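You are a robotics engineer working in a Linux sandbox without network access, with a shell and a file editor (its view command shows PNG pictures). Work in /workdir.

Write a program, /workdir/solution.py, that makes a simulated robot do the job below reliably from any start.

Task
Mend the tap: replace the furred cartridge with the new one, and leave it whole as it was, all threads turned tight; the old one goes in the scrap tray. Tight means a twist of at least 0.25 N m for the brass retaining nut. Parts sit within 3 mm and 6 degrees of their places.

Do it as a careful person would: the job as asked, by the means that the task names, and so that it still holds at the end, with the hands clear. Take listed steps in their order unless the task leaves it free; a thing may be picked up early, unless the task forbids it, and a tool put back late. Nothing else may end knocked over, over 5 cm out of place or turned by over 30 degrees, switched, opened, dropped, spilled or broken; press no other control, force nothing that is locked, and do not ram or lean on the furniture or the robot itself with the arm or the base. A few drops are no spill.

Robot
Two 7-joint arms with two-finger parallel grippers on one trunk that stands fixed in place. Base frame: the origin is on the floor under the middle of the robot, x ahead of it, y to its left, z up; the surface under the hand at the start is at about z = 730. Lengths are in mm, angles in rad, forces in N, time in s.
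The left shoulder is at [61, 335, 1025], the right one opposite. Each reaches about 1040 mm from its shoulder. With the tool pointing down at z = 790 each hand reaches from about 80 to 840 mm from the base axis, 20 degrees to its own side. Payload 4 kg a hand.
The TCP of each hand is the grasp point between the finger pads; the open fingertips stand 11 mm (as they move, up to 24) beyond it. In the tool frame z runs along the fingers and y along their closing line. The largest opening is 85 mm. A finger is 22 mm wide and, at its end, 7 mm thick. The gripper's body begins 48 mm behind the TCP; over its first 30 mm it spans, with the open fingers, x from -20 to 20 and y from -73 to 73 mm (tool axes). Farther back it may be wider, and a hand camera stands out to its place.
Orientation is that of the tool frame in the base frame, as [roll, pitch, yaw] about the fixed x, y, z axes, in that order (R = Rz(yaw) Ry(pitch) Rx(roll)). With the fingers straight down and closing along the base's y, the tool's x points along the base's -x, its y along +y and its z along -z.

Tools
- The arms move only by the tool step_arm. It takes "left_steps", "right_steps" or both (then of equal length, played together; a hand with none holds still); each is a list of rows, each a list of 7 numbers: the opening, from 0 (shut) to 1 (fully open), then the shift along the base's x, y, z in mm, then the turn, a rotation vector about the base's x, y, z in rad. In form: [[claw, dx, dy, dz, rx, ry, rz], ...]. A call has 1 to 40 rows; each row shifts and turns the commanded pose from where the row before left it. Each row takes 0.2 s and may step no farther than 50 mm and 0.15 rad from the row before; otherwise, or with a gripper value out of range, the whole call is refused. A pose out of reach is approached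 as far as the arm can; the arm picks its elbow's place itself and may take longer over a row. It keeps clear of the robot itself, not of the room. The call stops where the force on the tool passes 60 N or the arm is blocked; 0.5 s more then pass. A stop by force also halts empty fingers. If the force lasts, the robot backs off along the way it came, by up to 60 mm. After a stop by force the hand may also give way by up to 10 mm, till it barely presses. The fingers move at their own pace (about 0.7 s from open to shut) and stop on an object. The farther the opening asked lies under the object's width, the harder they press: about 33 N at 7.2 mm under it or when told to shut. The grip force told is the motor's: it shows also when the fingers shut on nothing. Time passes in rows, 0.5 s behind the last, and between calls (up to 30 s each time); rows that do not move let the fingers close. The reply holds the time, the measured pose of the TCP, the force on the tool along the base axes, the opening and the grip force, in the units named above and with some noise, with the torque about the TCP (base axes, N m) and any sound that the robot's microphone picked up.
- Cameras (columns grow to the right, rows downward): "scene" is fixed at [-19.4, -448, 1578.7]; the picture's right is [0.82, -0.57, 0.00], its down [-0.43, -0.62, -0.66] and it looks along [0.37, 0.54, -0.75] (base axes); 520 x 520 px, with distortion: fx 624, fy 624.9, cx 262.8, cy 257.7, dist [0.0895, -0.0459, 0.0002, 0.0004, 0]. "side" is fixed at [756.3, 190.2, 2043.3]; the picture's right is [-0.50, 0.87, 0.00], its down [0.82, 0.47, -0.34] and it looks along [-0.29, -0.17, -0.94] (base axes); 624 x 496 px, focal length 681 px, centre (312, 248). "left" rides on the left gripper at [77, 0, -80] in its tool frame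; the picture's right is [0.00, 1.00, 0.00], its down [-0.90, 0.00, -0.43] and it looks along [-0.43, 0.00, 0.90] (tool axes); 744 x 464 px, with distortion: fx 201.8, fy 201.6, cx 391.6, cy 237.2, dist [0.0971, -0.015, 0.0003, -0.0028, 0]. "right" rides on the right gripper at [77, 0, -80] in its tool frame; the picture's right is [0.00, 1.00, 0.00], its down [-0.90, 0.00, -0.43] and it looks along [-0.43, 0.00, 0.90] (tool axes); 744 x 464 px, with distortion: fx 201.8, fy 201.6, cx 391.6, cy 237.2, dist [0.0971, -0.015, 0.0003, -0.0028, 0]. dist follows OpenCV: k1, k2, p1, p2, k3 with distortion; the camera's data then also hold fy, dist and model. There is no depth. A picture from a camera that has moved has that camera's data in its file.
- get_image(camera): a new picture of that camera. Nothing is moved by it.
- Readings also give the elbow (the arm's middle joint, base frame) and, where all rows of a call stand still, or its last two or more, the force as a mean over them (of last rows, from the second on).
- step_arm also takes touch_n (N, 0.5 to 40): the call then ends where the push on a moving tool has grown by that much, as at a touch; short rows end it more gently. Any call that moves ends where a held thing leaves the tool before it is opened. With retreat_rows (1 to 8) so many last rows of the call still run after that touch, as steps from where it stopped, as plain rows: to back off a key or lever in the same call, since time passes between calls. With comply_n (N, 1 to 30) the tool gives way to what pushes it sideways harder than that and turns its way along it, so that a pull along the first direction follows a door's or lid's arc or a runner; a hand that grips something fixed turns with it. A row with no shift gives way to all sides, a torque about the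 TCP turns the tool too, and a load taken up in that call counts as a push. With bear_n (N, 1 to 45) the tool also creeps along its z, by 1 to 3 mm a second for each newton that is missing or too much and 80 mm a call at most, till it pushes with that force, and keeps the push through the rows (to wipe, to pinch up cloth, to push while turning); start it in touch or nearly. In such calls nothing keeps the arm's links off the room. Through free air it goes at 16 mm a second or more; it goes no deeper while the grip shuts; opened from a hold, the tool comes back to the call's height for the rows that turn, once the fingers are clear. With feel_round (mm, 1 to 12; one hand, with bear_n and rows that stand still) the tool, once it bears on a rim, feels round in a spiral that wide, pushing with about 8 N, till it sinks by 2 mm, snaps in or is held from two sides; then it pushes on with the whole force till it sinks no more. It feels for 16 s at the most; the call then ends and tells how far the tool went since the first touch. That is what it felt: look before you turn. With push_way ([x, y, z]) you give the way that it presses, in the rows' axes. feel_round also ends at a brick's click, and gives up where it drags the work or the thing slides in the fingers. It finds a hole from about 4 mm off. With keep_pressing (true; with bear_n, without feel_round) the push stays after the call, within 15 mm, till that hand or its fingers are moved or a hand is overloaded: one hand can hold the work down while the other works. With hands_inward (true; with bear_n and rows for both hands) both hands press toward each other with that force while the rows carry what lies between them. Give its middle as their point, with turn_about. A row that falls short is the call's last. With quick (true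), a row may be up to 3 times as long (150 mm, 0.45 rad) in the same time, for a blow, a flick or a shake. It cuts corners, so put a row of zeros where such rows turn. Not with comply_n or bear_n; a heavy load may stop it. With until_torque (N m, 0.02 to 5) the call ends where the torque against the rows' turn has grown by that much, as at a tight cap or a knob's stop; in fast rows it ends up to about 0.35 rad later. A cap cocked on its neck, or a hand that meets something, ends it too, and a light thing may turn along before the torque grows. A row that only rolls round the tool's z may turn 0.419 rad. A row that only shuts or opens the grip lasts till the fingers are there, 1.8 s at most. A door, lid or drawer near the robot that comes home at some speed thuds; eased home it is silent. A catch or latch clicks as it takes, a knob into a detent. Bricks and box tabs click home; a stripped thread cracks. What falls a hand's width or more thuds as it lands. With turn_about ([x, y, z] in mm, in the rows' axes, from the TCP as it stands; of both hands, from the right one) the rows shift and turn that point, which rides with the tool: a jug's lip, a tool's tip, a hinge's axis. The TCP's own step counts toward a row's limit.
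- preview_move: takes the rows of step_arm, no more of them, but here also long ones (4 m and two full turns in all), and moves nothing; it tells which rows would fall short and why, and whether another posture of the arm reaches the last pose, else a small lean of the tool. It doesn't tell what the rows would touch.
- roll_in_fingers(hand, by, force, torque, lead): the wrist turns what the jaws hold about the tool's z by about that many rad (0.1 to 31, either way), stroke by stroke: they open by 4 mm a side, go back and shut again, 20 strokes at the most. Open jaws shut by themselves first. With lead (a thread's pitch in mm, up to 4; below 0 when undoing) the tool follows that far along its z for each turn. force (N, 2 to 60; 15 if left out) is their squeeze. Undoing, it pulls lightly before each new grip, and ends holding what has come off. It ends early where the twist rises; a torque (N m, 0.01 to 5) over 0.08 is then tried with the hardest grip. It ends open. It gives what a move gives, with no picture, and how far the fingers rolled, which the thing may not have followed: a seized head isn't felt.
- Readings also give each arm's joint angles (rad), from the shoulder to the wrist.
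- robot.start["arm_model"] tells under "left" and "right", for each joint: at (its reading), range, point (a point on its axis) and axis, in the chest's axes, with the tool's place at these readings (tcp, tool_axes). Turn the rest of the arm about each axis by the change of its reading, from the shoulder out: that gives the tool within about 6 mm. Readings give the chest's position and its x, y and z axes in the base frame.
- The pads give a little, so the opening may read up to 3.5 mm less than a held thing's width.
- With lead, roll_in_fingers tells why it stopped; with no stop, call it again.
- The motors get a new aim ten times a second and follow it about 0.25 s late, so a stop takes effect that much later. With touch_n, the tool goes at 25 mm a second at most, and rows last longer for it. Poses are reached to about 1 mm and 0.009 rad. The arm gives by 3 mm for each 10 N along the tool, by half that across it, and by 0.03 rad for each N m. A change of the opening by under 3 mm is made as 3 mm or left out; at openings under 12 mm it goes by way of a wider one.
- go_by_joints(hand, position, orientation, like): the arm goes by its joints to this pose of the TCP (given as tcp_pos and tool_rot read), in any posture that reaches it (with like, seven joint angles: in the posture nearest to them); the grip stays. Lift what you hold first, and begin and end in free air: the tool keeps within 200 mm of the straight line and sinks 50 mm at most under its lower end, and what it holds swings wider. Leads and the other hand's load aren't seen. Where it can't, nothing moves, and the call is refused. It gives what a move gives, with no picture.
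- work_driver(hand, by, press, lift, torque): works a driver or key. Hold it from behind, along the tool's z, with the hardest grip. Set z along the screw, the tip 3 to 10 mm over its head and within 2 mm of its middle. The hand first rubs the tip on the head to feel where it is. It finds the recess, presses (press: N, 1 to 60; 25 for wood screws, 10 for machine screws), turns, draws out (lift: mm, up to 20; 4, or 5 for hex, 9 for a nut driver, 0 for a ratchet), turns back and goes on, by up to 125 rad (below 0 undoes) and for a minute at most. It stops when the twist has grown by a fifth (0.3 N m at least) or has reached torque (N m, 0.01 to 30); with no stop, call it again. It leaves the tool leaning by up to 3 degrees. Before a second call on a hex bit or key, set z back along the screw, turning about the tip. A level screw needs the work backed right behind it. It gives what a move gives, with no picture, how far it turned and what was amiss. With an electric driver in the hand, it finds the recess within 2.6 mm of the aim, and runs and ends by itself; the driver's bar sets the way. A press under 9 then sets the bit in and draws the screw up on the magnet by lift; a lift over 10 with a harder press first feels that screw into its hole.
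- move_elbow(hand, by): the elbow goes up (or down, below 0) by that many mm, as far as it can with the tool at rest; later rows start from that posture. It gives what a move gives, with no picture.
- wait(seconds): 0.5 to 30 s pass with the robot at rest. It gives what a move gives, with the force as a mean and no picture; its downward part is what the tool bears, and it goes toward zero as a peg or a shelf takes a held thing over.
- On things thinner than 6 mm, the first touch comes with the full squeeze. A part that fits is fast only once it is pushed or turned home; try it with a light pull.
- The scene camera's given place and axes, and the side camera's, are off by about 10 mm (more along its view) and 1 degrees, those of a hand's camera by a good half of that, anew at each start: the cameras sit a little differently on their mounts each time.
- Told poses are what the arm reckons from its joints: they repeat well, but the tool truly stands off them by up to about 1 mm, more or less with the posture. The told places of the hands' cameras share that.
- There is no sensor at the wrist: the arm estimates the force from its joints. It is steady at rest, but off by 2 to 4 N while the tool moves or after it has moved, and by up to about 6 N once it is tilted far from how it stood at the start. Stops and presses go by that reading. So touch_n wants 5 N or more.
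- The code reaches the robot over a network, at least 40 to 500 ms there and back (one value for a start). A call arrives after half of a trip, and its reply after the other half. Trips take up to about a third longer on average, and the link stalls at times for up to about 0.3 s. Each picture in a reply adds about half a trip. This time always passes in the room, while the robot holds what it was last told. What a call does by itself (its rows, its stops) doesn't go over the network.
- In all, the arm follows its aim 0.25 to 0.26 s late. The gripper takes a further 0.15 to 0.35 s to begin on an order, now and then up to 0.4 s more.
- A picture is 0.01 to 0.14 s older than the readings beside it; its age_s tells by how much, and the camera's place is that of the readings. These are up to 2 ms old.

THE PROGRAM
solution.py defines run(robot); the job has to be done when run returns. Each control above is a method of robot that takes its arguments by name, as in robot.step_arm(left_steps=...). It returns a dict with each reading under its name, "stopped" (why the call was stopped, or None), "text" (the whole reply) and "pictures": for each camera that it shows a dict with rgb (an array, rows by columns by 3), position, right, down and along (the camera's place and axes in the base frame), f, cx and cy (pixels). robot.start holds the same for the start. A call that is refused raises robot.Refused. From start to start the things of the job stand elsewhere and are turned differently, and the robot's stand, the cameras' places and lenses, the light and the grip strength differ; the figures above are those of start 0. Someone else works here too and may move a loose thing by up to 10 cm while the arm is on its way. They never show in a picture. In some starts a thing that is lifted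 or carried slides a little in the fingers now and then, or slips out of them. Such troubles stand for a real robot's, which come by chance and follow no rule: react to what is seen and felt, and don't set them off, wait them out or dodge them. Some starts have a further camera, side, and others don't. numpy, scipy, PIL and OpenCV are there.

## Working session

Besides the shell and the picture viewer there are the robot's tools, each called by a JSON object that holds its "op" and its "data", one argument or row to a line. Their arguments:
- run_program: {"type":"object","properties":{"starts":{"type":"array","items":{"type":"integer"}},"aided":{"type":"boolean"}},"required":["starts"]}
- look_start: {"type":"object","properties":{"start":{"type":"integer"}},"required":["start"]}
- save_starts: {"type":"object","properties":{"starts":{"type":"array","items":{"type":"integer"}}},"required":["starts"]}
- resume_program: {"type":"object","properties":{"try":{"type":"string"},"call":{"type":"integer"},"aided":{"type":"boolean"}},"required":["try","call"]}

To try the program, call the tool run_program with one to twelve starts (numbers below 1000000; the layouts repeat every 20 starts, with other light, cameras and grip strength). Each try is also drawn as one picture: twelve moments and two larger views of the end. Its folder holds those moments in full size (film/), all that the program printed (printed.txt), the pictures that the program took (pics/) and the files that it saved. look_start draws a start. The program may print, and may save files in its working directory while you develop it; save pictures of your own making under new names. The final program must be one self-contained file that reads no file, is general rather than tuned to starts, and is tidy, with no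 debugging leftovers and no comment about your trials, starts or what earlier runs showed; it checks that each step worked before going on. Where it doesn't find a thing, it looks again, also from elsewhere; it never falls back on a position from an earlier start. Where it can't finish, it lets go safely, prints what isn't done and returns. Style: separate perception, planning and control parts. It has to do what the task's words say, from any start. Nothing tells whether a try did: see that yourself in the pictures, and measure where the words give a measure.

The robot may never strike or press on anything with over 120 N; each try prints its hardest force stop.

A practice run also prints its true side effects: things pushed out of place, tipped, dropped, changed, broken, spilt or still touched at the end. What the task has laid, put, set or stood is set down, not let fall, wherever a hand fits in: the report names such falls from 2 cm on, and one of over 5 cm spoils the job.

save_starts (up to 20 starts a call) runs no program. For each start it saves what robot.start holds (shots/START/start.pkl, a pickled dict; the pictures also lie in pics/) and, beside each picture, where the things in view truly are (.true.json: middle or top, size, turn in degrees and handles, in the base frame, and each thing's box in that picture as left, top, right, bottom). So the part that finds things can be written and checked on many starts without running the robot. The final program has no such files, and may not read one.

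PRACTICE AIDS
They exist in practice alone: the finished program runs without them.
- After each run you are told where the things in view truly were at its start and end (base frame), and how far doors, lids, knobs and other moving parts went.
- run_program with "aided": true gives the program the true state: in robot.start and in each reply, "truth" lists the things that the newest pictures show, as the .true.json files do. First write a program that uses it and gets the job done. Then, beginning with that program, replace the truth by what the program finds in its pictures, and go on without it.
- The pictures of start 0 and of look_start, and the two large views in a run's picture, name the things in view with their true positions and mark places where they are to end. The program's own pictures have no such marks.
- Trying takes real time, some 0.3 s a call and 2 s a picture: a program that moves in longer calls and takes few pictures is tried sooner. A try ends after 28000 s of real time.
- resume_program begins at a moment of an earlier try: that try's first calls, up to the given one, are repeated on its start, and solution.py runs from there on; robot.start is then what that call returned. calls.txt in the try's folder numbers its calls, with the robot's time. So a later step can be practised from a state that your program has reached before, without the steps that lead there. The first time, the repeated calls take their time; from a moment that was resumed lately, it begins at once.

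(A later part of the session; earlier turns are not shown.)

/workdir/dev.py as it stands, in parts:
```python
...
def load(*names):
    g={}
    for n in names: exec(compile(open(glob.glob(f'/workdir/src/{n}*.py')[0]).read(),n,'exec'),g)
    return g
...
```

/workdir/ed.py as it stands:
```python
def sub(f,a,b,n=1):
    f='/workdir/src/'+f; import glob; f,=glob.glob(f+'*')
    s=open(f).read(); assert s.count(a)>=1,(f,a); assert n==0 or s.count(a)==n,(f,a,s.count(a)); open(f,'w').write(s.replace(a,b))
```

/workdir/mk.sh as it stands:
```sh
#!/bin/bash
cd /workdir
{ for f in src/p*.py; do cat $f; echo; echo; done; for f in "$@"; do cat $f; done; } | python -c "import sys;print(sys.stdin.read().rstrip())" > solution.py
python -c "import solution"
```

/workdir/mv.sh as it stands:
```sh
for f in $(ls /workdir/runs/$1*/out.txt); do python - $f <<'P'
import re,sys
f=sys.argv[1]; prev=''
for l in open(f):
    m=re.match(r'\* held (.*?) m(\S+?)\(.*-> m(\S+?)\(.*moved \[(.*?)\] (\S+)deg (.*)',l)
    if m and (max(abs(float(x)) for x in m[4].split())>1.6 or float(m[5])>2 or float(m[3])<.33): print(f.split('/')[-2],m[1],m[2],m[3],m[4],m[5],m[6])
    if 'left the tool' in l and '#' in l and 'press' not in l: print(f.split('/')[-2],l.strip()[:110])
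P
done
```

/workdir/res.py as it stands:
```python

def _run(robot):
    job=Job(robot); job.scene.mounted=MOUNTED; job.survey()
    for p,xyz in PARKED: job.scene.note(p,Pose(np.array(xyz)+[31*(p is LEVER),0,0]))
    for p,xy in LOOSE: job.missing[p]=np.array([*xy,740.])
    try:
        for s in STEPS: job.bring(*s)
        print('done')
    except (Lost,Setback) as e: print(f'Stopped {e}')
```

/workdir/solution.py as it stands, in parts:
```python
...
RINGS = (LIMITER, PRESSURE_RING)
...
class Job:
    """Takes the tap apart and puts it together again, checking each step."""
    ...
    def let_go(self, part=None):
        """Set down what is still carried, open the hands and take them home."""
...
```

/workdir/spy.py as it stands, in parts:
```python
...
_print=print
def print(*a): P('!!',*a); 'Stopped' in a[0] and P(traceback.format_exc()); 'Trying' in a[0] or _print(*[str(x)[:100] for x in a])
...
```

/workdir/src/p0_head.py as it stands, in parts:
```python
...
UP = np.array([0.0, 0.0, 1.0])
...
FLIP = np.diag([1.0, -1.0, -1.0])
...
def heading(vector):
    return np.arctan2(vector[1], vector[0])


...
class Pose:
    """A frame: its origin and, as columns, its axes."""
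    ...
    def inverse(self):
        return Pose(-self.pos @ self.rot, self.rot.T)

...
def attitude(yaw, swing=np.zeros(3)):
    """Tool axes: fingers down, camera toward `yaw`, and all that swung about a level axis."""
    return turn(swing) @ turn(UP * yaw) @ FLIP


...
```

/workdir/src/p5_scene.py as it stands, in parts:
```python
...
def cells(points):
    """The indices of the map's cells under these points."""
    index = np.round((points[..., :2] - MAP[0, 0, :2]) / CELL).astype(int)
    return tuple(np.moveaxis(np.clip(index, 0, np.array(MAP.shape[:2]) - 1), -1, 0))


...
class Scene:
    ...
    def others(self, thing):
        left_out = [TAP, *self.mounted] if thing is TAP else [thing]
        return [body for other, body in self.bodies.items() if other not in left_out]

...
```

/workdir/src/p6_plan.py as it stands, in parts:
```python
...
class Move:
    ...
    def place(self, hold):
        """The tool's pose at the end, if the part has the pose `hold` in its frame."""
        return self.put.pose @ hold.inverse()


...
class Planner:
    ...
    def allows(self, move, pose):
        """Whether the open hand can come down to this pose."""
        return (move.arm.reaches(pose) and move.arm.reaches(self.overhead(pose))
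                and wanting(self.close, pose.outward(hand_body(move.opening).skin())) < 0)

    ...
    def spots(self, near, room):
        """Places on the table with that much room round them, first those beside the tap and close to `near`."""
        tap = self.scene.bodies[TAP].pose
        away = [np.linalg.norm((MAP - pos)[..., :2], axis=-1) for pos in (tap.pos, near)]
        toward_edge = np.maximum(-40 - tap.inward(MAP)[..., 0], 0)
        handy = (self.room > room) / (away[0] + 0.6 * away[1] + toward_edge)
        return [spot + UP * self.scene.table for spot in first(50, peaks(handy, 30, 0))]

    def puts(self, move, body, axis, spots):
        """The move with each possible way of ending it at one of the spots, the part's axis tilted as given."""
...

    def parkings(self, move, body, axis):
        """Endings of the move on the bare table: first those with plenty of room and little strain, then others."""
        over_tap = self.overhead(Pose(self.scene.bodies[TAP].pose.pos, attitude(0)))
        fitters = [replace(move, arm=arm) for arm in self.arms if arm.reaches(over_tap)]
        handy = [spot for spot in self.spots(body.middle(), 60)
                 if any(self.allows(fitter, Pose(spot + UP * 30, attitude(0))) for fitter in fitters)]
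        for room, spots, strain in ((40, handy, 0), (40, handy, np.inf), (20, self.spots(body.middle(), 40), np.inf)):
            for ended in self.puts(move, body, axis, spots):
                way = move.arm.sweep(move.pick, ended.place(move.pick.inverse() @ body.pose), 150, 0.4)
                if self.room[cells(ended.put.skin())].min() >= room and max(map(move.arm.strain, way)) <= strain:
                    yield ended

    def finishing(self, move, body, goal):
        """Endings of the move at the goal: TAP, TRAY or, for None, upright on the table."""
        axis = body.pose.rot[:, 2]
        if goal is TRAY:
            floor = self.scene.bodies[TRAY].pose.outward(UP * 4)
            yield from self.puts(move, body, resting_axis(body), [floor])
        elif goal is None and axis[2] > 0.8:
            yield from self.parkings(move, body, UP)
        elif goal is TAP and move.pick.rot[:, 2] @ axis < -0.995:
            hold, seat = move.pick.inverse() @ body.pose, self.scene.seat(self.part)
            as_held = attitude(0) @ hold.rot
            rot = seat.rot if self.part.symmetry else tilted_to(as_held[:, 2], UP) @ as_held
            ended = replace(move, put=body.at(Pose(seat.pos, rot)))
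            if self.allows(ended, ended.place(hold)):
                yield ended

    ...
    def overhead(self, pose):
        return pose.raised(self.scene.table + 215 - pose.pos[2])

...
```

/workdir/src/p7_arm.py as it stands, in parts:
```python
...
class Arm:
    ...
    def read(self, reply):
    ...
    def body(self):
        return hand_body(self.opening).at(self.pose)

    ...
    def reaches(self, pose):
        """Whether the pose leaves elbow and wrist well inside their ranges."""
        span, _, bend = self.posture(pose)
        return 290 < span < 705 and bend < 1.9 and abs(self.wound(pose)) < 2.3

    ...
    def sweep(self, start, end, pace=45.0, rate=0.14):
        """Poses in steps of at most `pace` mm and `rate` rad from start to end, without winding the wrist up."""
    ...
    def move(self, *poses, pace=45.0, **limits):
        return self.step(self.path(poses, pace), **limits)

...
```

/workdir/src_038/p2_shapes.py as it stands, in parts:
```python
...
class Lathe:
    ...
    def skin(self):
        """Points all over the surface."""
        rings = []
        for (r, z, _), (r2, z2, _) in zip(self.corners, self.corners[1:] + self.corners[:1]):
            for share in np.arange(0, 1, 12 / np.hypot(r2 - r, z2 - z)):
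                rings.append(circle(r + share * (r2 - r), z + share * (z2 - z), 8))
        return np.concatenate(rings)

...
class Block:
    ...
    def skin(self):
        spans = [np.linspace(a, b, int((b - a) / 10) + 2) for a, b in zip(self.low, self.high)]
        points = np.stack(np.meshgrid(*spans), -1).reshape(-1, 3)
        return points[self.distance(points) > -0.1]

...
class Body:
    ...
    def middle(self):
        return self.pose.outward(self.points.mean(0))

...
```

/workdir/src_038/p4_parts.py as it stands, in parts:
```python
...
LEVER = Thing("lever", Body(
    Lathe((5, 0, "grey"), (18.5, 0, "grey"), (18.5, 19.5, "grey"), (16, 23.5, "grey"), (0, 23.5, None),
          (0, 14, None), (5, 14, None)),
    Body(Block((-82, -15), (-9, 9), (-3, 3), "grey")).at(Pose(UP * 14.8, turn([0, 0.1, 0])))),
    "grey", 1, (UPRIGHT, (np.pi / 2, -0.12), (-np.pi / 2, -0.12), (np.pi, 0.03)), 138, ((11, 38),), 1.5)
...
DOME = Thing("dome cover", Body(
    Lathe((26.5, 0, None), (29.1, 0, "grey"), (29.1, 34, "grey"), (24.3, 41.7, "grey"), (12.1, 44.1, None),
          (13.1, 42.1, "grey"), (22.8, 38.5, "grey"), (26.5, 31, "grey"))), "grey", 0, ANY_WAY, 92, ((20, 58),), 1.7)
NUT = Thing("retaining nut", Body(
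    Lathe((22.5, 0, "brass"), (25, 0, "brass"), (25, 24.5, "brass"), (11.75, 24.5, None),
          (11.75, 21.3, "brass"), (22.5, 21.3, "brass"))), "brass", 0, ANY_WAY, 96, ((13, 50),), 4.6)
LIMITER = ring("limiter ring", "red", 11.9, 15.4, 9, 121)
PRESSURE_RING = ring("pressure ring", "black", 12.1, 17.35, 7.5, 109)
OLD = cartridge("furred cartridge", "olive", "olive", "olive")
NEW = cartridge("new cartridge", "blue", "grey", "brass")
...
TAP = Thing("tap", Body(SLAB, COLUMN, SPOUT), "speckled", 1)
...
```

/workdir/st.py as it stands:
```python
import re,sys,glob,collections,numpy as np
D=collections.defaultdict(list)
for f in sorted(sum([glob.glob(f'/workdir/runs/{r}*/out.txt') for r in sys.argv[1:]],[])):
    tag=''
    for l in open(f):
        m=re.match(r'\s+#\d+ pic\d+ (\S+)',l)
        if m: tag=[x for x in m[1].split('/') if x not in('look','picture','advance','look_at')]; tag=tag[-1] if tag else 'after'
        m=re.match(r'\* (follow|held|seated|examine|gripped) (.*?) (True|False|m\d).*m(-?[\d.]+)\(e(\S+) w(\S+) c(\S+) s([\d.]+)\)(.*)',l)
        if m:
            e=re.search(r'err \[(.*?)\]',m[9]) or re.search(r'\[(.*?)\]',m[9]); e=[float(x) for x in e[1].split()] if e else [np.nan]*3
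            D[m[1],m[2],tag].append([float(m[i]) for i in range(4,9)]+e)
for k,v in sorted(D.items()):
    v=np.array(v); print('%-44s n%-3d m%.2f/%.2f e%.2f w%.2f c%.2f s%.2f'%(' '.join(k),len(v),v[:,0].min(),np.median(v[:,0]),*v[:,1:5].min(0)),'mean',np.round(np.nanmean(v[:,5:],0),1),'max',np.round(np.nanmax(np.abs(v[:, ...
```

```bash
cd /workdir && python - <<'E'
from ed import sub
s=open('src/p6_plan.py').read()
a=s.index('    def parkings('); b=s.index('    def finishing(')
s=s[:a]+'''    def parkings(self, move, body, axis):
        """Endings of the move on the bare table: first the roomy, handy and easy ones, then others."""
        hold, over_tap = move.pick.inverse() @ body.pose, self.overhead(self.scene.bodies[TAP].pose @ Pose(rot=FLIP))

        def is_handy(ended):
            """An arm that reaches the tap can take the part from above."""
            yaw = heading(ended.put.pose.rot[:, 0]) * self.part.symmetry
            pick = Pose(ended.put.pose.pos + UP * 30, attitude(yaw))
            return any(arm.reaches(over_tap) and self.allows(replace(move, arm=arm), pick) for arm in self.arms)

        def is_easy(ended):
            return not any(map(move.arm.strain, move.arm.sweep(move.pick, ended.place(hold), 150, 0.4)))

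        for room, demands in ((40, [is_handy, is_easy]), (40, [is_handy]), (20, [])):
            for ended in self.puts(move, body, axis, self.spots(body.middle(), room + 20)):
                if self.room[cells(ended.put.skin())].min() >= room and all(met(ended) for met in demands):
                    yield ended

'''+s[b:]
open('src/p6_plan.py','w').write(s)
E
./mk.sh; OMP_NUM_THREADS=1 timeout 570 python t44.py
```

```text
135 [530. -70.] levR>599,87 y-0.5 S0.0/0.0 | domL>546,-234 | limR>495,66 | retR>669,-198 | preR>453,-207 | furR>392,-338 | newL y-1.9>375,-198 | newR | preR | retR | limL | domR | levL y-0.5
136 [432. -71.] levR>335,78 y-0.5 S0.0/0.0 | domL>291,-195 | limR>459,-210 | retR>531,84 | preR>291,-2 | furR>393,-321 | newR y-0.4>249,-114 y1.6 S0.0/0.0 | newR | preR | retL | limR | domL | levL y-0.5
137 [580.  80.] levL>604,-84 | domR>594,246 | limL>507,219 | retL>411,141 | preL>681,273 | furR>484,-226 | newL | preL | retL | limL | domL | levR
138 [581. -20.] levR>592,117 | domR>684,174 | limR>582,-159 | retR>690,-168 | preR>504,-156 | furR>491,-339 | newL | preR | retR | limR | domL | levL
139 [481. -19.] levR>490,120 | domL>495,-183 | limR>408,-156 | retR>321,78 | preR>342,-84 | furR>465,-334 | newL | preR | retL | limR | domR | levL
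140 [431. -21.] levR>316,105 | domL>546,-189 | limR>339,-153 | retR>261,-81 | preR>276,33 | furR>408,-274 | newR y2.6>354,297 | newL | preL | retR | limR | domR | levL
141 [581. -71.] levR>625,66 | domL>453,-210 | limR>582,-210 | retR>693,-207 | preR>483,78 | furR>532,-333 | newL | preL | retR | limR | domR | levL
142 [531. -71.] levR>605,-275 y-1.0 S0.0/0.0 | domL>471,-243 | limR>558,66 | retR>378,-165 | preR>417,66 | furR>506,-381 | newL | preL | retR | limL | domR | levR y-1.0
143 [580. -21.] levR>589,117 | domR>645,201 | limR>579,-159 | retR>444,-129 | preR>636,-213 | furR>483,-320 | newL y0.9>666,318 y-1.0 | newL | preR | retR | limR | domL | levL
144 [632. -69.] levR>632,-275 y-1.0 | domR>477,21 y-0.5 S0.0/0.0 | limR>675,-207 | retR>498,-180 | preR>465,-87 | furR>514,-372 | newL>597,48 | newR | preR | retR | limR | domR | levR y-1.0
145 [531. -71.] levR>404,75 y-0.5 S0.0/0.0 | domL>402,-210 | limR>531,66 | retR>345,-114 | preR>360,-30 | furR>534,-312 | newL y0.2>439,333 13s | newL>627,147 y1.0 | newL | preR | retR | limL | domR | levL y-0.5
146 [431. -20.] levR>442,117 | domL>405,-183 | limR>492,-159 | retR>501,-258 | preR>519,141 | furR>307,-334 y-2.1 S0.0/0.1 | newL | preL | retR | limR | domR | levL
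147 [481.  81.] levR>490,219 | domR>594,258 | limL>495,-57 | retL>363,-90 | preL>567,-81 | furL>389,-231 | newL | preR | retR | limR | domL | levL
148 [529.  80.] levL>653,-212 y-0.5 S0.0/0.0 | domR>387,174 | limL>528,-57 | retL>378,-78 | preL>528,219 | furR>467,-201 | newL | preL | retR | limR | domL | levR y-0.5
149 [ 530. -121.] levL>541,-258 | domL>372,-219 | limR>531,18 | retR>645,-306 | preR>378,-66 | furR>547,-428 | newL | preR | retR | limL | domR | levR
150 [581. -21.] levR>589,117 | domR>681,168 | limR>582,-159 | retR>480,-177 | preR>660,-156 | furR>608,-294 | newL | preR | retR | limR | domL | levL
151 [481. -21.] levR>385,141 | domL>495,-186 | limR>342,-87 | retR>312,54 | preR>459,-270 | furR>337,-271 | newL>396,219 | newL | preR | retL | limR | domR | levL
152 [630.  30.] levL>689,203 y0.5 | domL>525,-132 | limL>552,165 | retL>462,102 | preL>594,231 | furR>542,-299 | newL | preL | retL | limL | domL | levL y0.5
153 [ 481. -121.] levL>490,-258 | domL>495,45 y0.5 | limR>588,6 | retR>372,39 | preR>342,-57 | furR>440,-393 | newL | preR | retL | limL | domL | levR
```

```bash
cd /workdir && cat > mkcfg.py <<'E'
import pickle,sys,re
run,call=sys.argv[1],int(sys.argv[2])
L=pickle.load(open(f'runs/{run}/log.pkl','rb'))
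t=float(open(f'runs/{run}/calls.txt').read().split('\n')[call-1].split()[1])
T={}
for tag,r in L:
    if r.get('time_s',0)>t+8: break
    for x in r.get('truth') or []:
        if 'centre' in x: T[x['name']]=x
for k,v in T.items(): print(k,v['centre'],v['tilt'])
E
python mkcfg.py 040_start144 273; sed -n 316,323p runs/040_start144/out.txt | cut -c1-110; python mkcfg.py 040_start154 243
```

```text
new cartridge [632.0, -70.0, 841.0] 0
chrome dome cover [657.0, -312.0, 752.0] 0
chrome tap lever [610.0, -207.0, 743.0] 0
spares board [543.0, 157.0, 734.0] 0
mixer tap body [615.0, -70.0, 783.0] 0
scrap tray [513.0, -376.0, 744.0] 0
mixer tap leaflet [887.0, -118.0, 863.0] 0
red limiter ring [492.0, -135.0, 734.0] 0
furred cartridge [513.0, -375.0, 773.0] 0
brass retaining nut [478.0, 22.0, 742.0] 0
black pressure ring [535.0, -75.0, 734.0] 179
  #268 t569 advance/set_down/travel r [511.5, -54.6, 859.7] F [0.3, -0.3, 1.7] Tz -0.14 op 0.0 ): the held thi
!! Trying again: the right hand did not arrive (stopped in row 4 (right hand): the held thing left the tool; t
  #269 t570 let_go r [511.7, -54.4, 859.6] F [-1.2, -1.3, 0.9] Tz -0.03 op 0.0   
  #270 t572 let_go r [511.7, -54.4, 859.6] F [-1.2, -1.3, 0.7] Tz -0.03 op 14.7   
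  #271 t573 let_go r [511.6, -54.3, 914.3] F [-0.3, -1.9, -0.8] Tz -0.05 op 14.7   
  #272 t578 let_go/send_home r [479.2, -334.5, 1080.0] F [-0.6, -0.7, 0.0] Tz -0.14 op 14.7   
  #273 t579 let_go/send_home r [479.9, -334.9, 1080.0] F [-0.5, 0.2, -1.0] Tz -0.17 op 14.7   
  #274 t584 advance/find/look_at/travel r [511.7, -54.7, 979.9] F [0.9, 0.1, -2.6] Tz 0.0 op 84.7   
new cartridge [481.0, -120.0, 841.0] 0
chrome dome cover [505.0, 45.0, 752.0] 0
chrome tap lever [526.0, -259.0, 743.0] 0
scrap tray [501.0, -426.0, 744.0] 0
spares board [400.0, 140.0, 734.0] 0
mixer tap body [465.0, -120.0, 783.0] 0
mixer tap leaflet [763.0, -134.0, 863.0] 0
red limiter ring [412.0, -259.0, 734.0] 0
furred cartridge [501.0, -425.0, 773.0] 0
brass retaining nut [313.0, -48.0, 742.0] 0
black pressure ring [329.0, -121.0, 734.0] 0
```

```bash
cd /workdir && cat > cfg.py <<'E'

_t=lambda robot:None
MOUNTED=[NEW]; LOOSE=[(PRESSURE_RING,(512,-55))]; STEPS=[(PRESSURE_RING,TAP)]
PARKED=[(DOME,(657,-312,730)),(LEVER,(610,-207,730)),(LIMITER,(492,-135,730)),(NUT,(478,22,730)),(OLD,(513,-375,734))]
E
sed -i 's/job.scene.mounted=MOUNTED; job.survey()/job.scene.mounted=MOUNTED; job.survey(); NEW in MOUNTED and job.scene.note(TAP,job.scene.bodies[TAP].pose)/' res.py
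./mk.sh spy.py res.py cfg.py
```

```text
(no output)
```

{"op": "resume_program", "data": {
  "try": "040_start144",
  "call": 273,
  "aided": true
}}

```text
start 144: the program ran to its end; ended at 872 s after 135 calls; force stops 0; side effects: none; picture: runs/042_start144/film.png
truly, at the start (base frame, mm): new cartridge middle [465.0, 298.0, 769.0], turned 154.0 degrees; chrome dome cover middle [631.0, -70.0, 845.0], turned -90.0 degrees; chrome tap lever middle [600.0, -70.0, 881.0], turned -90.0 degrees; scrap tray top [513.0, -376.0, 734.0], turned -56.0 degrees; spares board middle [543.0, 157.0, 734.0], turned -80.0 degrees; mixer tap body middle [615.0, -70.0, 783.0], turned -90.0 degrees; scrap tray middle [513.0, -376.0, 744.0], turned -56.0 degrees
truly, at the end (base frame, mm): new cartridge middle [631.0, -70.0, 841.0], turned 149.0 degrees; black pressure ring middle [630.0, -70.0, 843.0], turned 149.0 degrees; red limiter ring middle [492.0, -135.0, 734.0], turned -90.0 degrees; brass retaining nut middle [478.0, 22.0, 742.0], turned -111.0 degrees; chrome dome cover middle [657.0, -312.0, 752.0], turned -90.0 degrees; chrome tap lever middle [610.0, -207.0, 743.0], turned -89.0 degrees; furred cartridge middle [513.0, -375.0, 773.0], turned -90.0 degrees; scrap tray top [513.0, -376.0, 734.0], turned -56.0 degrees; mixer tap body middle [615.0, -70.0, 783.0], turned -90.0 degrees; mixer tap leaflet middle [887.0, -118.0, 863.0], turned -93.0 degrees; spares board middle [543.0, 157.0, 734.0], turned -80.0 degrees; scrap tray middle [513.0, -376.0, 744.0], turned -56.0 degrees
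done
```

```bash
cd /workdir && grep '^!!\|^\* \|left the tool\|Error' runs/042_start144/out.txt | cut -c1-170 | tail -n +5 | head -50
```

```text
* search pressure ring ['m0.18(e0.37 w0.39 c0.19 s0.61) [629. -71. 840.]']  2s
* search pressure ring ['m0.19(e0.19 w0.16 c0.45 s0.99) [641. -36. 765.]']  3s
* examine pressure ring False m0.13(e0.13 w0.10 c0.47 s0.82) 
* search pressure ring ['m0.14(e0.14 w0.19 c0.39 s0.95) [680. -50. 765.]']  4s
* examine pressure ring False m0.17(e0.37 w0.23 c0.38 s0.35) 
* search pressure ring ['m0.19(e0.23 w0.15 c0.41 s0.91) [578. -85. 765.]']  3s
* examine pressure ring False m0.04(e0.31 w0.06 c0.24 s0.52) 
* search pressure ring ['m0.15(e0.18 w0.13 c0.36 s0.83) [693. -20. 752.]']  3s
* examine pressure ring False m0.13(e0.19 w0.11 c0.44 s0.56) 
* search pressure ring ['m0.30(e0.30 w0.32 c0.62 s0.91) [534. -73. 734.]']  2s
* search pressure ring ['m0.09(e0.12 w0.12 c0.29 s0.95) [ 572. -102.  765.]']  2s
* examine pressure ring False m0.07(e0.10 w0.10 c0.28 s1.00) 
* search pressure ring ['m0.13(e0.13 w0.16 c0.40 s0.95) [596. -19. 765.]']  3s
* examine pressure ring False m0.10(e0.18 w0.12 c0.25 s0.64) 
* search pressure ring ['m0.36(e0.36 w0.31 c0.58 s0.88) [534. -75. 734.]']  3s
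* examine pressure ring True m0.35(e0.35 w0.31 c0.59 s0.91) 
* plan pressure ring left [525. -75. 757.] [-0.    0.   -0.66] -> [ 495. -213.  730.] 0 False   0.2s
* plan pressure ring left [525. -75. 757.] [-0.    0.   -0.66] -> [ 495. -213.  730.] 0 False   0.2s
* held pressure ring m0.71(e0.71 w0.67 c0.74 s0.99) -> m0.76(e0.76 w0.76 c0.72 s1.00) moved [ 0.   0.  -3.4] 0.0deg err [-1.4  0.2 -3.6] tilt 0/180
* held pressure ring m0.75(e0.75 w0.73 c0.72 s0.99) -> m0.75(e0.75 w0.73 c0.72 s0.99) moved [0. 0. 0.] 0.0deg err [-1.3 -0.1 -4.2] tilt 0/180
* follow pressure ring True m0.60(e0.60 w0.59 c0.85 s1.00) err [-1.5  0.1 -0.2] tilt 0/180 0s
* plan pressure ring right [ 496. -213.  755.] [ 0. -0. -0.] -> [629. -71. 839.] 0 True   0.2s
* follow pressure ring True m0.60(e0.60 w0.55 c0.70 s1.00) err [-1.1  0.2 -0.2] tilt 0/180 0s
* plan pressure ring right [ 496. -213.  755.] [ 0. -0. -0.] -> [629. -71. 839.] 0 True   0.1s
* gripped pressure ring True m0.44(e0.48 w0.34 c0.75 s1.00) err [-0.2  0.  -0.2] tilt 0/180 moved [-0.1 -0.2  0. ]
* held pressure ring m0.49(e0.52 w0.38 c0.80 s1.00) -> m0.58(e0.58 w0.46 c0.80 s1.00) moved [-2.4  0.  -3.1] 4.3deg err [-3.3  0.5 -3.1] tilt 4/180
* follow tap True m0.42(e0.42 w0.38 c0.72 s2.32) err [ 0.1  0.5 -0.5] tilt 0/0 0s
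* held pressure ring m0.37(e0.37 w0.37 c0.63 s0.98) -> m0.55(e0.55 w0.54 c0.62 s0.99) moved [-1.8 -0.  -3. ] 20.1deg err [-3.8 -0.2 -7.9] tilt 20/152
* follow tap True m0.43(e0.43 w0.39 c0.68 s2.34) err [-0.1  0.  -0.5] tilt 0/0 0s
* held pressure ring m0.42(e0.42 w0.42 c0.74 s0.99) -> m0.57(e0.57 w0.57 c0.81 s0.98) moved [ 0.  -0.   5.5] 7.3deg err [-1.6 -0.4 -3.2] tilt 8/166
* follow tap True m0.35(e0.35 w0.31 c0.70 s1.89) err [-0.9  0.1 -0.5] tilt 0/0 0s
* follow tap True m0.44(e0.44 w0.39 c0.72 s2.47) err [-1.5  0.4 -0.5] tilt 0/0 0s
* seated pressure ring True m0.38(e0.38 w0.30 c0.68 s0.70) [0.  0.  1.6] [839.0, 847.0]
!! done
```

```bash
cd /workdir && sed -n '/plan pressure ring left/,$p' runs/042_start144/out.txt | cut -c1-135 | grep -v 'pic\|send_home' | sed 's/advance\///; s/): the force on the tool changed by as mu/TOUCH/' | sed -n '8,80p'
```

```text
  #62 t760 take l [487.8, -74.4, 772.0] F [1.6, 3.0, -1.1] Tz 0.08 op 34.1   
  #63 t763 set_down/travel l [485.7, -212.7, 788.8] F [1.8, 2.9, -0.3] Tz 0.01 op 34.1   
* held pressure ring m0.71(e0.71 w0.67 c0.74 s0.99) -> m0.76(e0.76 w0.76 c0.72 s1.00) moved [ 0.   0.  -3.4] 0.0deg err [-1.4  0.2 -3.6
  #65 t764 set_down l [485.6, -212.6, 786.8] F [2.2, 2.4, -0.1] Tz -0.03 op 34.1   
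  #66 t767 set_down l [486.8, -213.3, 756.5] F [1.3, 4.0, 6.4] Tz -0.02 op 34.1   
  #67 t769 set_down/travel l [484.8, -213.1, 788.2] F [2.3, 2.4, -0.9] Tz 0.02 op 34.1   
* held pressure ring m0.75(e0.75 w0.73 c0.72 s0.99) -> m0.75(e0.75 w0.73 c0.72 s0.99) moved [0. 0. 0.] 0.0deg err [-1.3 -0.1 -4.2] tilt
  #69 t771 set_down l [485.9, -211.9, 785.7] F [2.0, 2.4, 0.4] Tz 0.06 op 34.1   
  #70 t774 set_down l [487.1, -213.3, 756.8] F [2.3, 3.4, 1.3] Tz -0.11 op 34.1 TOUCHc  
  #71 t776 set_down/open_hand l [486.0, -213.1, 756.8] F [3.0, 2.6, 1.2] Tz 0.01 op 54.8   
  #72 t777 set_down/open_hand l [486.3, -212.3, 810.9] F [1.9, 3.7, -0.9] Tz -0.07 op 54.8   
* follow pressure ring True m0.60(e0.60 w0.59 c0.85 s1.00) err [-1.5  0.1 -0.2] tilt 0/180 0s
* plan pressure ring right [ 496. -213.  755.] [ 0. -0. -0.] -> [629. -71. 839.] 0 True   0.2s
  #77 t792 approach/travel r [495.1, -212.5, 810.4] F [-0.2, -0.4, -0.2] Tz -0.19 op 54.8   
* follow pressure ring True m0.60(e0.60 w0.55 c0.70 s1.00) err [-1.1  0.2 -0.2] tilt 0/180 0s
* plan pressure ring right [ 496. -213.  755.] [ 0. -0. -0.] -> [629. -71. 839.] 0 True   0.1s
  #80 t794 take r [494.8, -212.4, 805.1] F [0.3, 0.3, 0.1] Tz -0.02 op 54.8   
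  #81 t796 take r [495.2, -212.5, 762.5] F [-0.6, 1.2, -2.2] Tz -0.06 op 54.8   
  #82 t798 take r [495.3, -213.3, 754.9] F [1.9, 0.9, -2.6] Tz -0.03 op 54.8   
  #83 t798 take r [495.7, -212.4, 754.5] F [-0.7, -0.3, -1.2] Tz -0.16 op 54.8   
  #84 t801 take r [495.5, -212.7, 754.7] F [-1.0, 0.4, -1.6] Tz -0.13 op 34.8   
* gripped pressure ring True m0.44(e0.48 w0.34 c0.75 s1.00) err [-0.2  0.  -0.2] tilt 0/180 moved [-0.1 -0.2  0. ]
  #86 t803 take r [495.6, -212.7, 770.0] F [-0.5, -3.1, -2.4] Tz -0.14 op 34.8   
  #87 t806 mount/insert/travel r [593.8, -70.3, 926.0] F [0.0, -0.8, -2.3] Tz -0.16 op 34.8   
* held pressure ring m0.49(e0.52 w0.38 c0.80 s1.00) -> m0.58(e0.58 w0.46 c0.80 s1.00) moved [-2.4  0.  -3.1] 4.3deg err [-3.3  0.5 -3.1
* follow tap True m0.42(e0.42 w0.38 c0.72 s2.32) err [ 0.1  0.5 -0.5] tilt 0/0 0s
  #89 t808 mount/insert r [631.4, -68.5, 924.1] F [-1.2, 0.3, -0.8] Tz -0.2 op 34.8   
  #90 t810 mount/insert r [631.2, -69.0, 923.8] F [-1.0, -0.1, -1.7] Tz -0.25 op 34.8   
  #91 t811 mount/insert r [632.4, -69.2, 913.8] F [0.0, 0.7, -1.7] Tz -0.07 op 34.8   
  #92 t812 mount/insert r [631.0, -69.2, 913.9] F [-1.3, -1.9, 0.1] Tz -0.02 op 34.8   
  #93 t813 mount/insert r [632.4, -69.0, 913.8] F [-1.1, 0.6, -0.7] Tz -0.11 op 34.8   
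  #94 t814 mount/insert r [631.4, -69.0, 904.0] F [-0.2, 0.8, 0.3] Tz -0.11 op 34.8   
  #95 t816 mount/insert r [631.4, -69.6, 893.3] F [-0.8, 0.4, -0.5] Tz 0.06 op 34.8   
  #96 t817 mount/insert r [632.2, -70.0, 886.7] F [-1.6, -0.6, 5.2] Tz 0.07 op 34.8   
  #97 t818 mount/insert r [630.1, -68.9, 883.2] F [0.5, -1.3, 1.9] Tz -0.07 op 34.3   
  #98 t819 mount/insert r [632.0, -68.7, 884.4] F [-2.8, -2.5, 2.6] Tz -0.07 op 34.3   
  #99 t821 mount/insert r [631.7, -69.1, 881.2] F [-1.8, -0.5, -0.2] Tz -0.1 op 34.3 TOUCHc
  #100 t822 mount/insert r [631.7, -69.2, 881.0] F [-1.7, -0.2, -0.8] Tz -0.08 op 34.3 ): the force on the tool changed by as m
  #101 t825 mount/insert r [632.2, -68.8, 925.0] F [-0.5, 0.1, -1.2] Tz -0.17 op 34.3   
  #102 t827 mount/insert/travel r [597.3, -68.9, 929.2] F [-0.8, 0.0, -2.4] Tz -0.19 op 34.3   
* held pressure ring m0.37(e0.37 w0.37 c0.63 s0.98) -> m0.55(e0.55 w0.54 c0.62 s0.99) moved [-1.8 -0.  -3. ] 20.1deg err [-3.8 -0.2 -7.
* follow tap True m0.43(e0.43 w0.39 c0.68 s2.34) err [-0.1  0.  -0.5] tilt 0/0 0s
  #104 t830 mount/insert r [624.2, -70.1, 925.9] F [0.1, 1.8, -0.8] Tz -0.1 op 34.3   
  #105 t830 mount/insert r [624.3, -69.0, 926.0] F [-0.6, -0.6, -1.9] Tz 0.0 op 34.3   
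  #106 t832 mount/insert r [623.7, -70.1, 925.9] F [-0.5, 1.4, -1.8] Tz -0.29 op 34.3   
  #107 t833 mount/insert r [623.7, -69.3, 915.9] F [-0.7, 0.7, -0.8] Tz -0.09 op 34.3   
  #108 t834 mount/insert r [623.9, -69.7, 905.5] F [0.6, 1.2, 0.5] Tz 0.03 op 34.3   
  #109 t836 mount/insert r [624.0, -69.6, 894.6] F [-1.7, 0.3, -0.4] Tz 0.05 op 34.3   
  #110 t837 mount/insert r [623.2, -69.2, 884.8] F [0.2, 1.2, -0.3] Tz -0.14 op 34.3   
  #111 t838 mount/insert r [623.6, -69.0, 885.3] F [-0.4, 2.3, -1.5] Tz -0.08 op 34.3   
  #112 t839 mount/insert r [624.4, -69.6, 885.0] F [1.0, 1.2, -0.3] Tz -0.07 op 34.3   
  #113 t841 mount/insert r [624.3, -70.0, 880.5] F [1.3, 2.0, -0.1] Tz -0.16 op 34.3 TOUCHc
  #114 t842 mount/insert r [623.7, -69.5, 877.2] F [-1.7, -0.5, 3.0] Tz 0.0 op 34.3   
  #115 t843 mount/insert r [623.6, -69.5, 877.1] F [-1.0, -0.7, 0.5] Tz -0.09 op 34.3 TOUCH
  #116 t845 mount/insert r [623.9, -69.4, 877.1] F [-0.3, 0.0, -0.3] Tz -0.13 op 34.3 TOUCH
  #117 t848 mount/insert r [623.7, -68.8, 926.9] F [-0.1, 2.3, -1.0] Tz -0.32 op 34.3   
  #118 t850 mount/insert/travel r [588.3, -70.1, 930.5] F [-1.4, -0.8, -0.1] Tz -0.07 op 34.3   
* held pressure ring m0.42(e0.42 w0.42 c0.74 s0.99) -> m0.57(e0.57 w0.57 c0.81 s0.98) moved [ 0.  -0.   5.5] 7.3deg err [-1.6 -0.4 -3.2
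* follow tap True m0.35(e0.35 w0.31 c0.70 s1.89) err [-0.9  0.1 -0.5] tilt 0/0 0s
  #120 t852 mount/insert r [619.6, -69.2, 919.7] F [-0.5, 1.1, -1.8] Tz -0.1 op 34.3   
  #121 t853 mount/insert r [618.8, -69.5, 919.5] F [-0.8, 0.9, -2.0] Tz -0.06 op 34.3   
  #122 t854 mount/insert r [618.8, -69.4, 908.9] F [0.8, -0.4, -0.6] Tz 0.18 op 34.3   
  #123 t856 mount/insert r [619.1, -68.9, 899.1] F [-0.4, -0.2, -1.1] Tz 0.03 op 34.3   
  #124 t857 mount/insert r [619.0, -70.0, 898.7] F [-1.6, 0.2, -0.7] Tz -0.06 op 34.3   
  #125 t858 mount/insert r [618.8, -70.0, 898.5] F [-1.5, 0.2, -0.7] Tz -0.04 op 34.3   
  #126 t859 mount/insert r [618.8, -69.0, 888.9] F [0.9, 0.0, -0.9] Tz 0.05 op 34.3   
  #127 t860 mount/insert r [618.9, -69.1, 888.8] F [0.5, -0.3, -0.3] Tz 0.09 op 34.3   
  #128 t862 mount/insert r [618.6, -69.7, 877.0] F [0.3, 0.4, -0.4] Tz 0.0 op 34.3   
  #129 t863 mount/insert r [619.7, -69.4, 868.3] F [-0.1, 1.3, 0.0] Tz -0.17 op 34.3   
  #130 t864 mount/insert r [619.2, -69.3, 868.5] F [1.0, 1.1, 0.3] Tz -0.18 op 34.3   
  #131 t866 mount/insert r [619.5, -69.5, 860.3] F [0.4, -0.4, 5.8] Tz -0.08 op 34.1   
  #132 t868 mount/open_hand r [619.3, -69.6, 860.2] F [-0.5, 1.7, -0.1] Tz -0.22 op 54.8   
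  #133 t869 mount/open_hand r [617.9, -69.3, 912.9] F [-1.2, 0.0, -2.6] Tz -0.13 op 54.8   
```

```bash
cd /workdir && grep -n 'pic' runs/042_start144/out.txt | tail -12 | cut -c1-80; cat > t45.py <<'E'
import pickle,sys
from solution import *
from PIL import Image
L=pickle.load(open('runs/042_start144/log.pkl','rb'))
P=[r for t,r in L if t.startswith('pic')]
ims=[]
for r in P[-9:-2]:
    p=list(r['pictures'].values())[0]; im=p['rgb'][170:330,312:472]
    ims.append(cv2.resize(np.ascontiguousarray(im),None,fx=2.5,fy=2.5,interpolation=cv2.INTER_CUBIC))
ims+=[ims[0]*0]
Image.fromarray(np.vstack([np.hstack(ims[:4]),np.hstack(ims[4:8])])).save('view/a.png')
E
python t45.py
```

```text
64:  #48 pic17 advance/find/look_at/look/picture
68:  #50 pic18 advance/find/look_at/look/picture
72:  #54 pic19 advance/find/look_at/look/picture
84:  #64 pic20 advance/set_down/look/picture
89:  #68 pic21 advance/set_down/look/picture
95:  #73 pic22 advance/look/picture
101:  #78 pic23 advance/approach/look/picture
109:  #85 pic24 advance/take/look/picture
113:  #88 pic25 advance/mount/insert/look/picture
130:  #103 pic26 advance/mount/insert/look/picture
148:  #119 pic27 advance/mount/insert/look/picture
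166:  #135 pic28 advance/mount/look/picture
```

View /workdir/view/a.png

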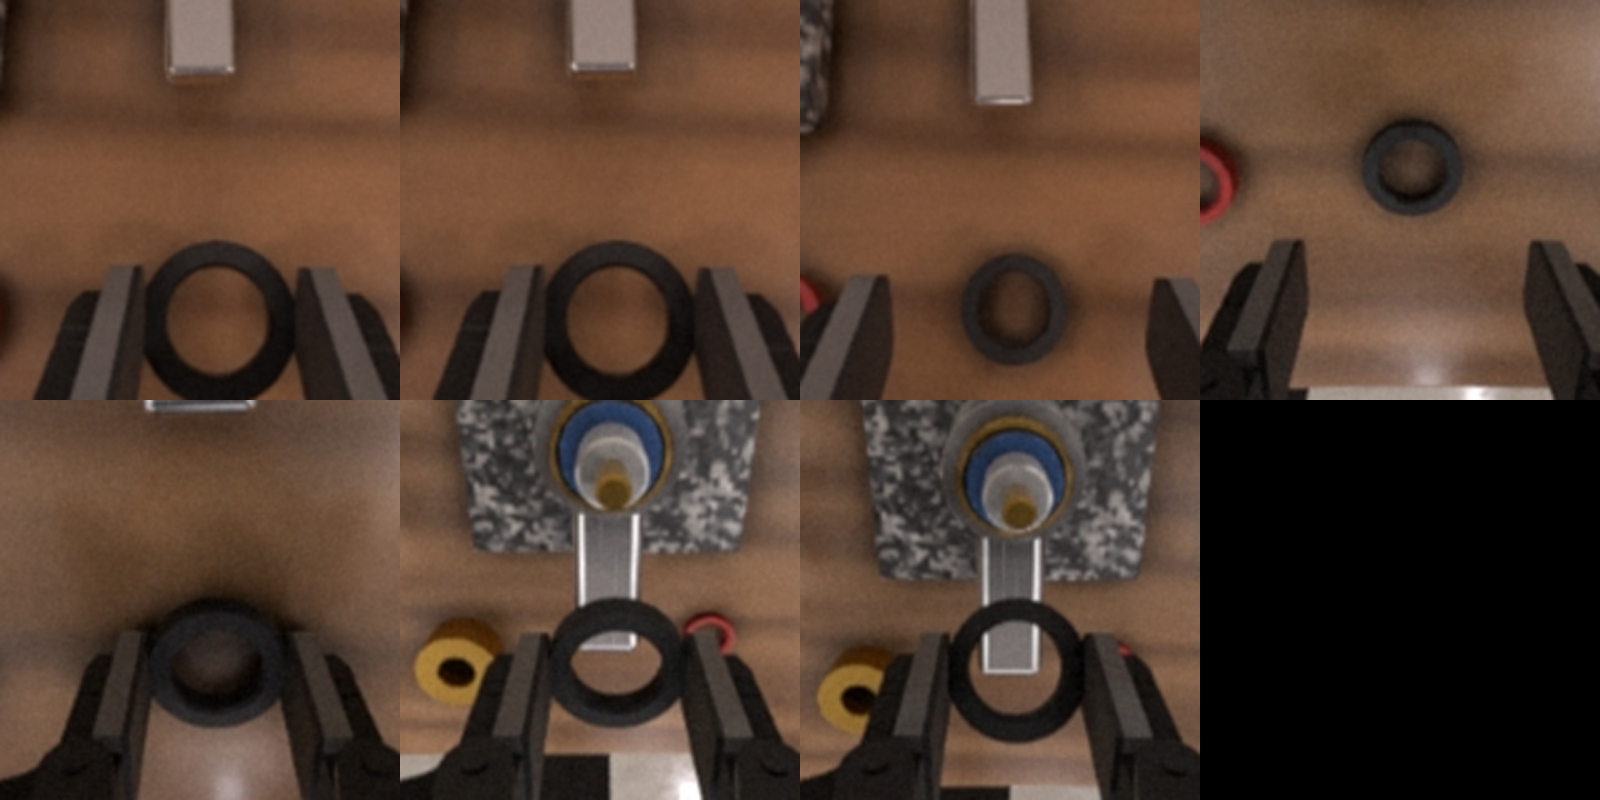

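```bash
cd /workdir && for r in 030 038 040; do bash mv.sh $r | grep -v 'left the tool' | cut -c5-130; done; python st.py 038 040 | grep '^held'
```

```text
start122 lever 0.16 0.32 -0.3 -0.  -2.9 13.0 err [-2.2  1.3 -3.6] tilt 13/15
start132 retaining nut 0.60 0.75 -1.7 -0.  -0.3 1.3 err [-0.9  0.3 -0.6] tilt 1/1
start132 #182 t333 advance/set_down/travel r [582.9, -134.3, 849.1] F [0.3, 1.8, 0.1] Tz 0.15 op 0.0 d): the held thing
start133 #94 t197 advance/set_down/travel r [589.7, 5.8, 901.7] F [-0.7, 0.3, -0.1] Tz 0.12 op 0.0 d): the held thing l
start134 new cartridge 0.32 0.48  0.   0.  -4.2 0.0 err [-1.4  0.  -1.1] tilt 0/0
start134 lever 0.42 0.57 -0.3  0.  -1.5 4.4 err [0.1 0.5 0.4] tilt 4/4
start135 limiter ring 0.49 0.58 -2.4 -0.  -2.  3.8 err [-2.4 -0.2 -2.3] tilt 4/0
start135 retaining nut 0.55 0.79 -1.9  0.  -0.1 1.1 err [-1.3 -0.3 -0. ] tilt 1/1
start135 limiter ring 0.51 0.60 -2.4  0.  -2.2 3.8 err [-3.1  0.5 -1.6] tilt 4/0
start137 retaining nut 0.53 0.74 -2.  -0.  -0.3 0.2 err [-1.3 -0.2 -1. ] tilt 0/1
start139 retaining nut 0.59 0.76  0.3  0.  -2.2 2.1 err [-1.1 -0.4 -1.4] tilt 2/2
start139 pressure ring 0.51 0.60 -2.   0.  -2.6 2.5 err [-2.5 -0.6 -2.8] tilt 3/0
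start141 #43 t109 advance/set_down/travel r [571.2, 66.6, 792.0] F [0.3, 0.5, -0.6] Tz -0.18 op 13.2 d): the held thing
start141 #65 t194 advance/set_down/travel l [569.5, 65.4, 786.6] F [-0.2, -0.6, 1.4] Tz -0.05 op 24.0 : the held thing 
start141 retaining nut 0.64 0.75 -0.4  0.  -1.  2.3 err [-1.  -0.6 -0.7] tilt 2/2
start143 retaining nut 0.51 0.75 -1.9  0.  -0.3 1.3 err [-0.9 -0.  -0.8] tilt 1/1
start143 new cartridge 0.34 0.50  0.7 -0.   0.2 3.0 err [-0.5 -0.1 -0.7] tilt 3/3
start143 lever 0.43 0.53 -0.6  0.  -1.6 3.8 err [-0.3 -0.1 -0.9] tilt 4/4
start142 retaining nut 0.61 0.72 -1.4 -0.  -1.7 2.0 err [-1.7  0.2 -1. ] tilt 2/1
start144 #268 t569 advance/set_down/travel r [511.5, -54.6, 859.7] F [0.3, -0.3, 1.7] Tz -0.14 op 0.0 ): the held thing
start145 new cartridge 0.01 0.16  6.2  0.  -0.  32.0 err [-6.3 -0.9  2.2] tilt 32/0
start146 retaining nut 0.36 0.75 -1.7 -0.  -5.6 1.4 err [-2.7 -1.3 -1.6] tilt 2/1
start146 pressure ring 0.53 0.61 -1.9  0.  -2.5 2.1 err [-1.   0.4 -3.1] tilt 2/0
start146 #332 t638 advance/mount/insert/travel r [410.7, -101.2, 885.3] F [-0.6, 0.0, -0.2] Tz -0.09 op 0.0 ): the held
start147 #189 t380 advance/mount/insert/travel l [400.5, 287.0, 825.7] F [-2.0, -0.2, 0.4] Tz 0.1 op 9.9 : the held thi
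start147 lever 0.31 0.55 -1.1  0.  -1.4 3.8 err [0.7 1.1 0.5] tilt 3/5
start148 limiter ring 0.45 0.54 -2.5 -0.  -3.1 4.7 err [-2.9 -0.  -2.6] tilt 5/0
start148 retaining nut 0.57 0.72 -1.9 -0.  -0.6 1.3 err [-1.4  0.9 -0.9] tilt 1/0
start152 limiter ring 0.47 0.55 -2.4 -0.  -1.7 3.9 err [-1.8 -0.9 -2.3] tilt 4/0
start154 limiter ring 0.52 0.62 -2.2 -0.  -2.  4.5 err [-2.5 -0.3 -2.4] tilt 4/0
start154 retaining nut 0.64 0.77 -1.9 -0.  -0.9 0.9 err [-1.3  0.1 -0.5] tilt 1/0
held dome cover insert                       n20  m0.59/0.67 e0.63 w0.55 c0.37 s0.98 mean [-1.1 -0.  -0.4] max [1.7 1.2 1. ]
held dome cover set_down                     n23  m0.60/0.66 e0.60 w0.59 c0.49 s0.66 mean [-0.1 -0.1 -1. ] max [1.4 1.5 1.8]
held furred cartridge set_down               n23  m0.41/0.52 e0.41 w0.40 c0.52 s0.80 mean [ -1.9 -11.8  -1.3] max [ 40.9 272.3  35.6]
held lever insert                            n20  m0.51/0.60 e0.51 w0.47 c0.50 s0.56 mean [-0.1  0.1 -0. ] max [1.6 1.6 1. ]
held lever set_down                          n24  m0.40/0.47 e0.41 w0.34 c0.60 s0.48 mean [-0.4  0.1  1. ] max [1.4 3.3 2.1]
held limiter ring insert                     n20  m0.44/0.49 e0.44 w0.34 c0.81 s0.95 mean [ 0.  -0.4  0.4] max [3.1 1.3 1.6]
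held limiter ring set_down                   n25  m0.38/0.53 e0.44 w0.29 c0.64 s0.97 mean [-0.2  0.1 -0. ] max [2.9 1.3 2.6]
held new cartridge insert                    n24  m0.38/0.43 e0.38 w0.38 c0.66 s0.84 mean [ -4.1 -16.3   4.9] max [ 85.9 389.  125.8]
held new cartridge set_down                  n10  m0.16/0.52 e0.18 w0.12 c0.43 s0.89 mean [-1.  -0.3  0.1] max [6.3 0.9 2.2]
held pressure ring insert                    n21  m0.45/0.59 e0.49 w0.34 c0.79 s0.95 mean [-0.6  0.  -0.4] max [2.5 1.3 3.1]
held pressure ring set_down                  n23  m0.47/0.56 e0.55 w0.36 c0.67 s0.96 mean [-1.   0.2 -0.7] max [2.1 2.3 1.3]
held retaining nut insert                    n20  m0.66/0.73 e0.66 w0.60 c0.86 s0.83 mean [-2.1 -0.   3.3] max [32.9  1.8 75.3]
held retaining nut set_down                  n23  m0.59/0.75 e0.59 w0.49 c0.68 s0.83 mean [-6.6 -5.9 -3.2] max [132.5 135.1  63.8]
```

```bash
cd /workdir && python - <<'E'
from ed import sub
sub('p5','''        best = sunk if sunk.merit > kept.merit + 0.04 else kept
        return max(best, *swung, key=lambda match: match.merit - 0.08 * (match is not best))''','''        doubt = 0.14 if part in RINGS else 0.08     # a ring's outline tells little of its distance and tilt
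        best = sunk if sunk.merit > kept.merit + doubt / 2 else kept
        return max(best, *swung, key=lambda match: match.merit - doubt * (match is not best))''')
E
cat > cfg.py <<'E'

MOUNTED=[NEW]; LOOSE=[(PRESSURE_RING,(342,-190))]; STEPS=[(PRESSURE_RING,TAP)]
PARKED=[(DOME,(505,45,730)),(LEVER,(526,-259,730)),(LIMITER,(412,-259,730)),(NUT,(313,-48,730)),(OLD,(501,-425,734))]
E
./mk.sh spy.py res.py cfg.py; cp solution.py a.py
cat > res2.py <<'E'

def _run(robot):
    job=Job(robot); arm=job.arms[0]; job.scene.bare+=1
    _print(arm.joints)
    job.let_go(); _print(arm.joints, arm.pose.pos, arm.stopped)
E
```

```text
(no output)
```

{"op": "resume_program", "data": {
  "try": "040_start154",
  "call": 243,
  "aided": true
}}

```text
start 154: the program ran to its end; ended at 557 s after 46 calls; force stops 0; side effects: none; picture: runs/043_start154/film.png
truly, at the start (base frame, mm): new cartridge middle [381.0, 110.0, 777.0], turned -8.0 degrees; chrome dome cover middle [481.0, -120.0, 845.0], turned -90.0 degrees; chrome tap lever middle [450.0, -120.0, 881.0], turned -90.0 degrees; scrap tray top [501.0, -426.0, 734.0], turned -83.0 degrees; scrap tray middle [501.0, -426.0, 744.0], turned -83.0 degrees; spares board middle [400.0, 140.0, 734.0], turned -116.0 degrees; mixer tap body middle [465.0, -120.0, 783.0], turned -90.0 degrees; mixer tap leaflet middle [763.0, -134.0, 863.0], turned -93.0 degrees
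truly, at the end (base frame, mm): new cartridge middle [481.0, -120.0, 841.0], turned -9.0 degrees; black pressure ring middle [482.0, -120.0, 843.0], turned -63.0 degrees; red limiter ring middle [412.0, -259.0, 734.0], turned -90.0 degrees; brass retaining nut middle [313.0, -48.0, 742.0], turned -112.0 degrees; chrome dome cover middle [505.0, 45.0, 752.0], turned -89.0 degrees; chrome tap lever middle [526.0, -259.0, 743.0], turned -87.0 degrees; furred cartridge middle [501.0, -425.0, 773.0], turned -89.0 degrees; scrap tray top [501.0, -426.0, 734.0], turned -83.0 degrees; mixer tap body middle [465.0, -120.0, 783.0], turned -89.0 degrees; mixer tap leaflet middle [763.0, -134.0, 863.0], turned -93.0 degrees; spares board middle [400.0, 140.0, 734.0], turned -116.0 degrees; scrap tray middle [501.0, -426.0, 744.0], turned -83.0 degrees
done
```

```bash
cd /workdir && grep '^!!\|^\* \|left the tool\|Error' runs/043_start154/out.txt | cut -c1-170 | tail -n +5 | head -30; rm a.py; ./mk.sh spy.py res2.py
```

```text
* search pressure ring ['m0.52(e0.52 w0.49 c0.56 s1.00) [ 327. -121.  734.]'] err [-1.6  0.2 -0.2] tilt 0/0 2s
* search pressure ring ['m0.59(e0.59 w0.56 c0.75 s1.00) [ 327. -121.  734.]'] err [-1.6  0.2 -0.2] tilt 0/0 3s
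* examine pressure ring True m0.57(e0.57 w0.54 c0.72 s1.00) err [-1.6  0.2 -0.2] tilt 0/0
* plan pressure ring right [ 327. -121.  755.] [-0.52  0.   -0.  ] -> [ 481. -121.  839.] 0 True   0.1s
* follow pressure ring True m0.61(e0.61 w0.59 c0.67 s1.00) err [-1.1  0.8 -0.2] tilt 0/0 0s
* plan pressure ring right [ 328. -120.  755.] [-0.52  0.   -0.  ] -> [ 481. -121.  839.] 0 True   0.1s
* gripped pressure ring True m0.42(e0.49 w0.32 c0.78 s0.99) err [-1.1  0.2 -0.2] tilt 0/0 moved [ 0.  -0.6  0. ]
* held pressure ring m0.53(e0.57 w0.41 c0.84 s0.98) -> m0.53(e0.57 w0.41 c0.84 s0.98) moved [0.  0.  0.4] 0.0deg err [-0.8 -0.7  1.1] tilt 0/0
* follow tap True m0.41(e0.41 w0.39 c0.75 s2.25) err [-1.  -0.5 -0.5] tilt 0/0 0s
* follow tap True m0.44(e0.44 w0.42 c0.78 s2.44) err [-1.3 -0.2 -0.5] tilt 0/0 0s
* seated pressure ring True m0.36(e0.36 w0.28 c0.76 s0.69) [0. 0. 0.] [839.0, 847.0]
!! done
```

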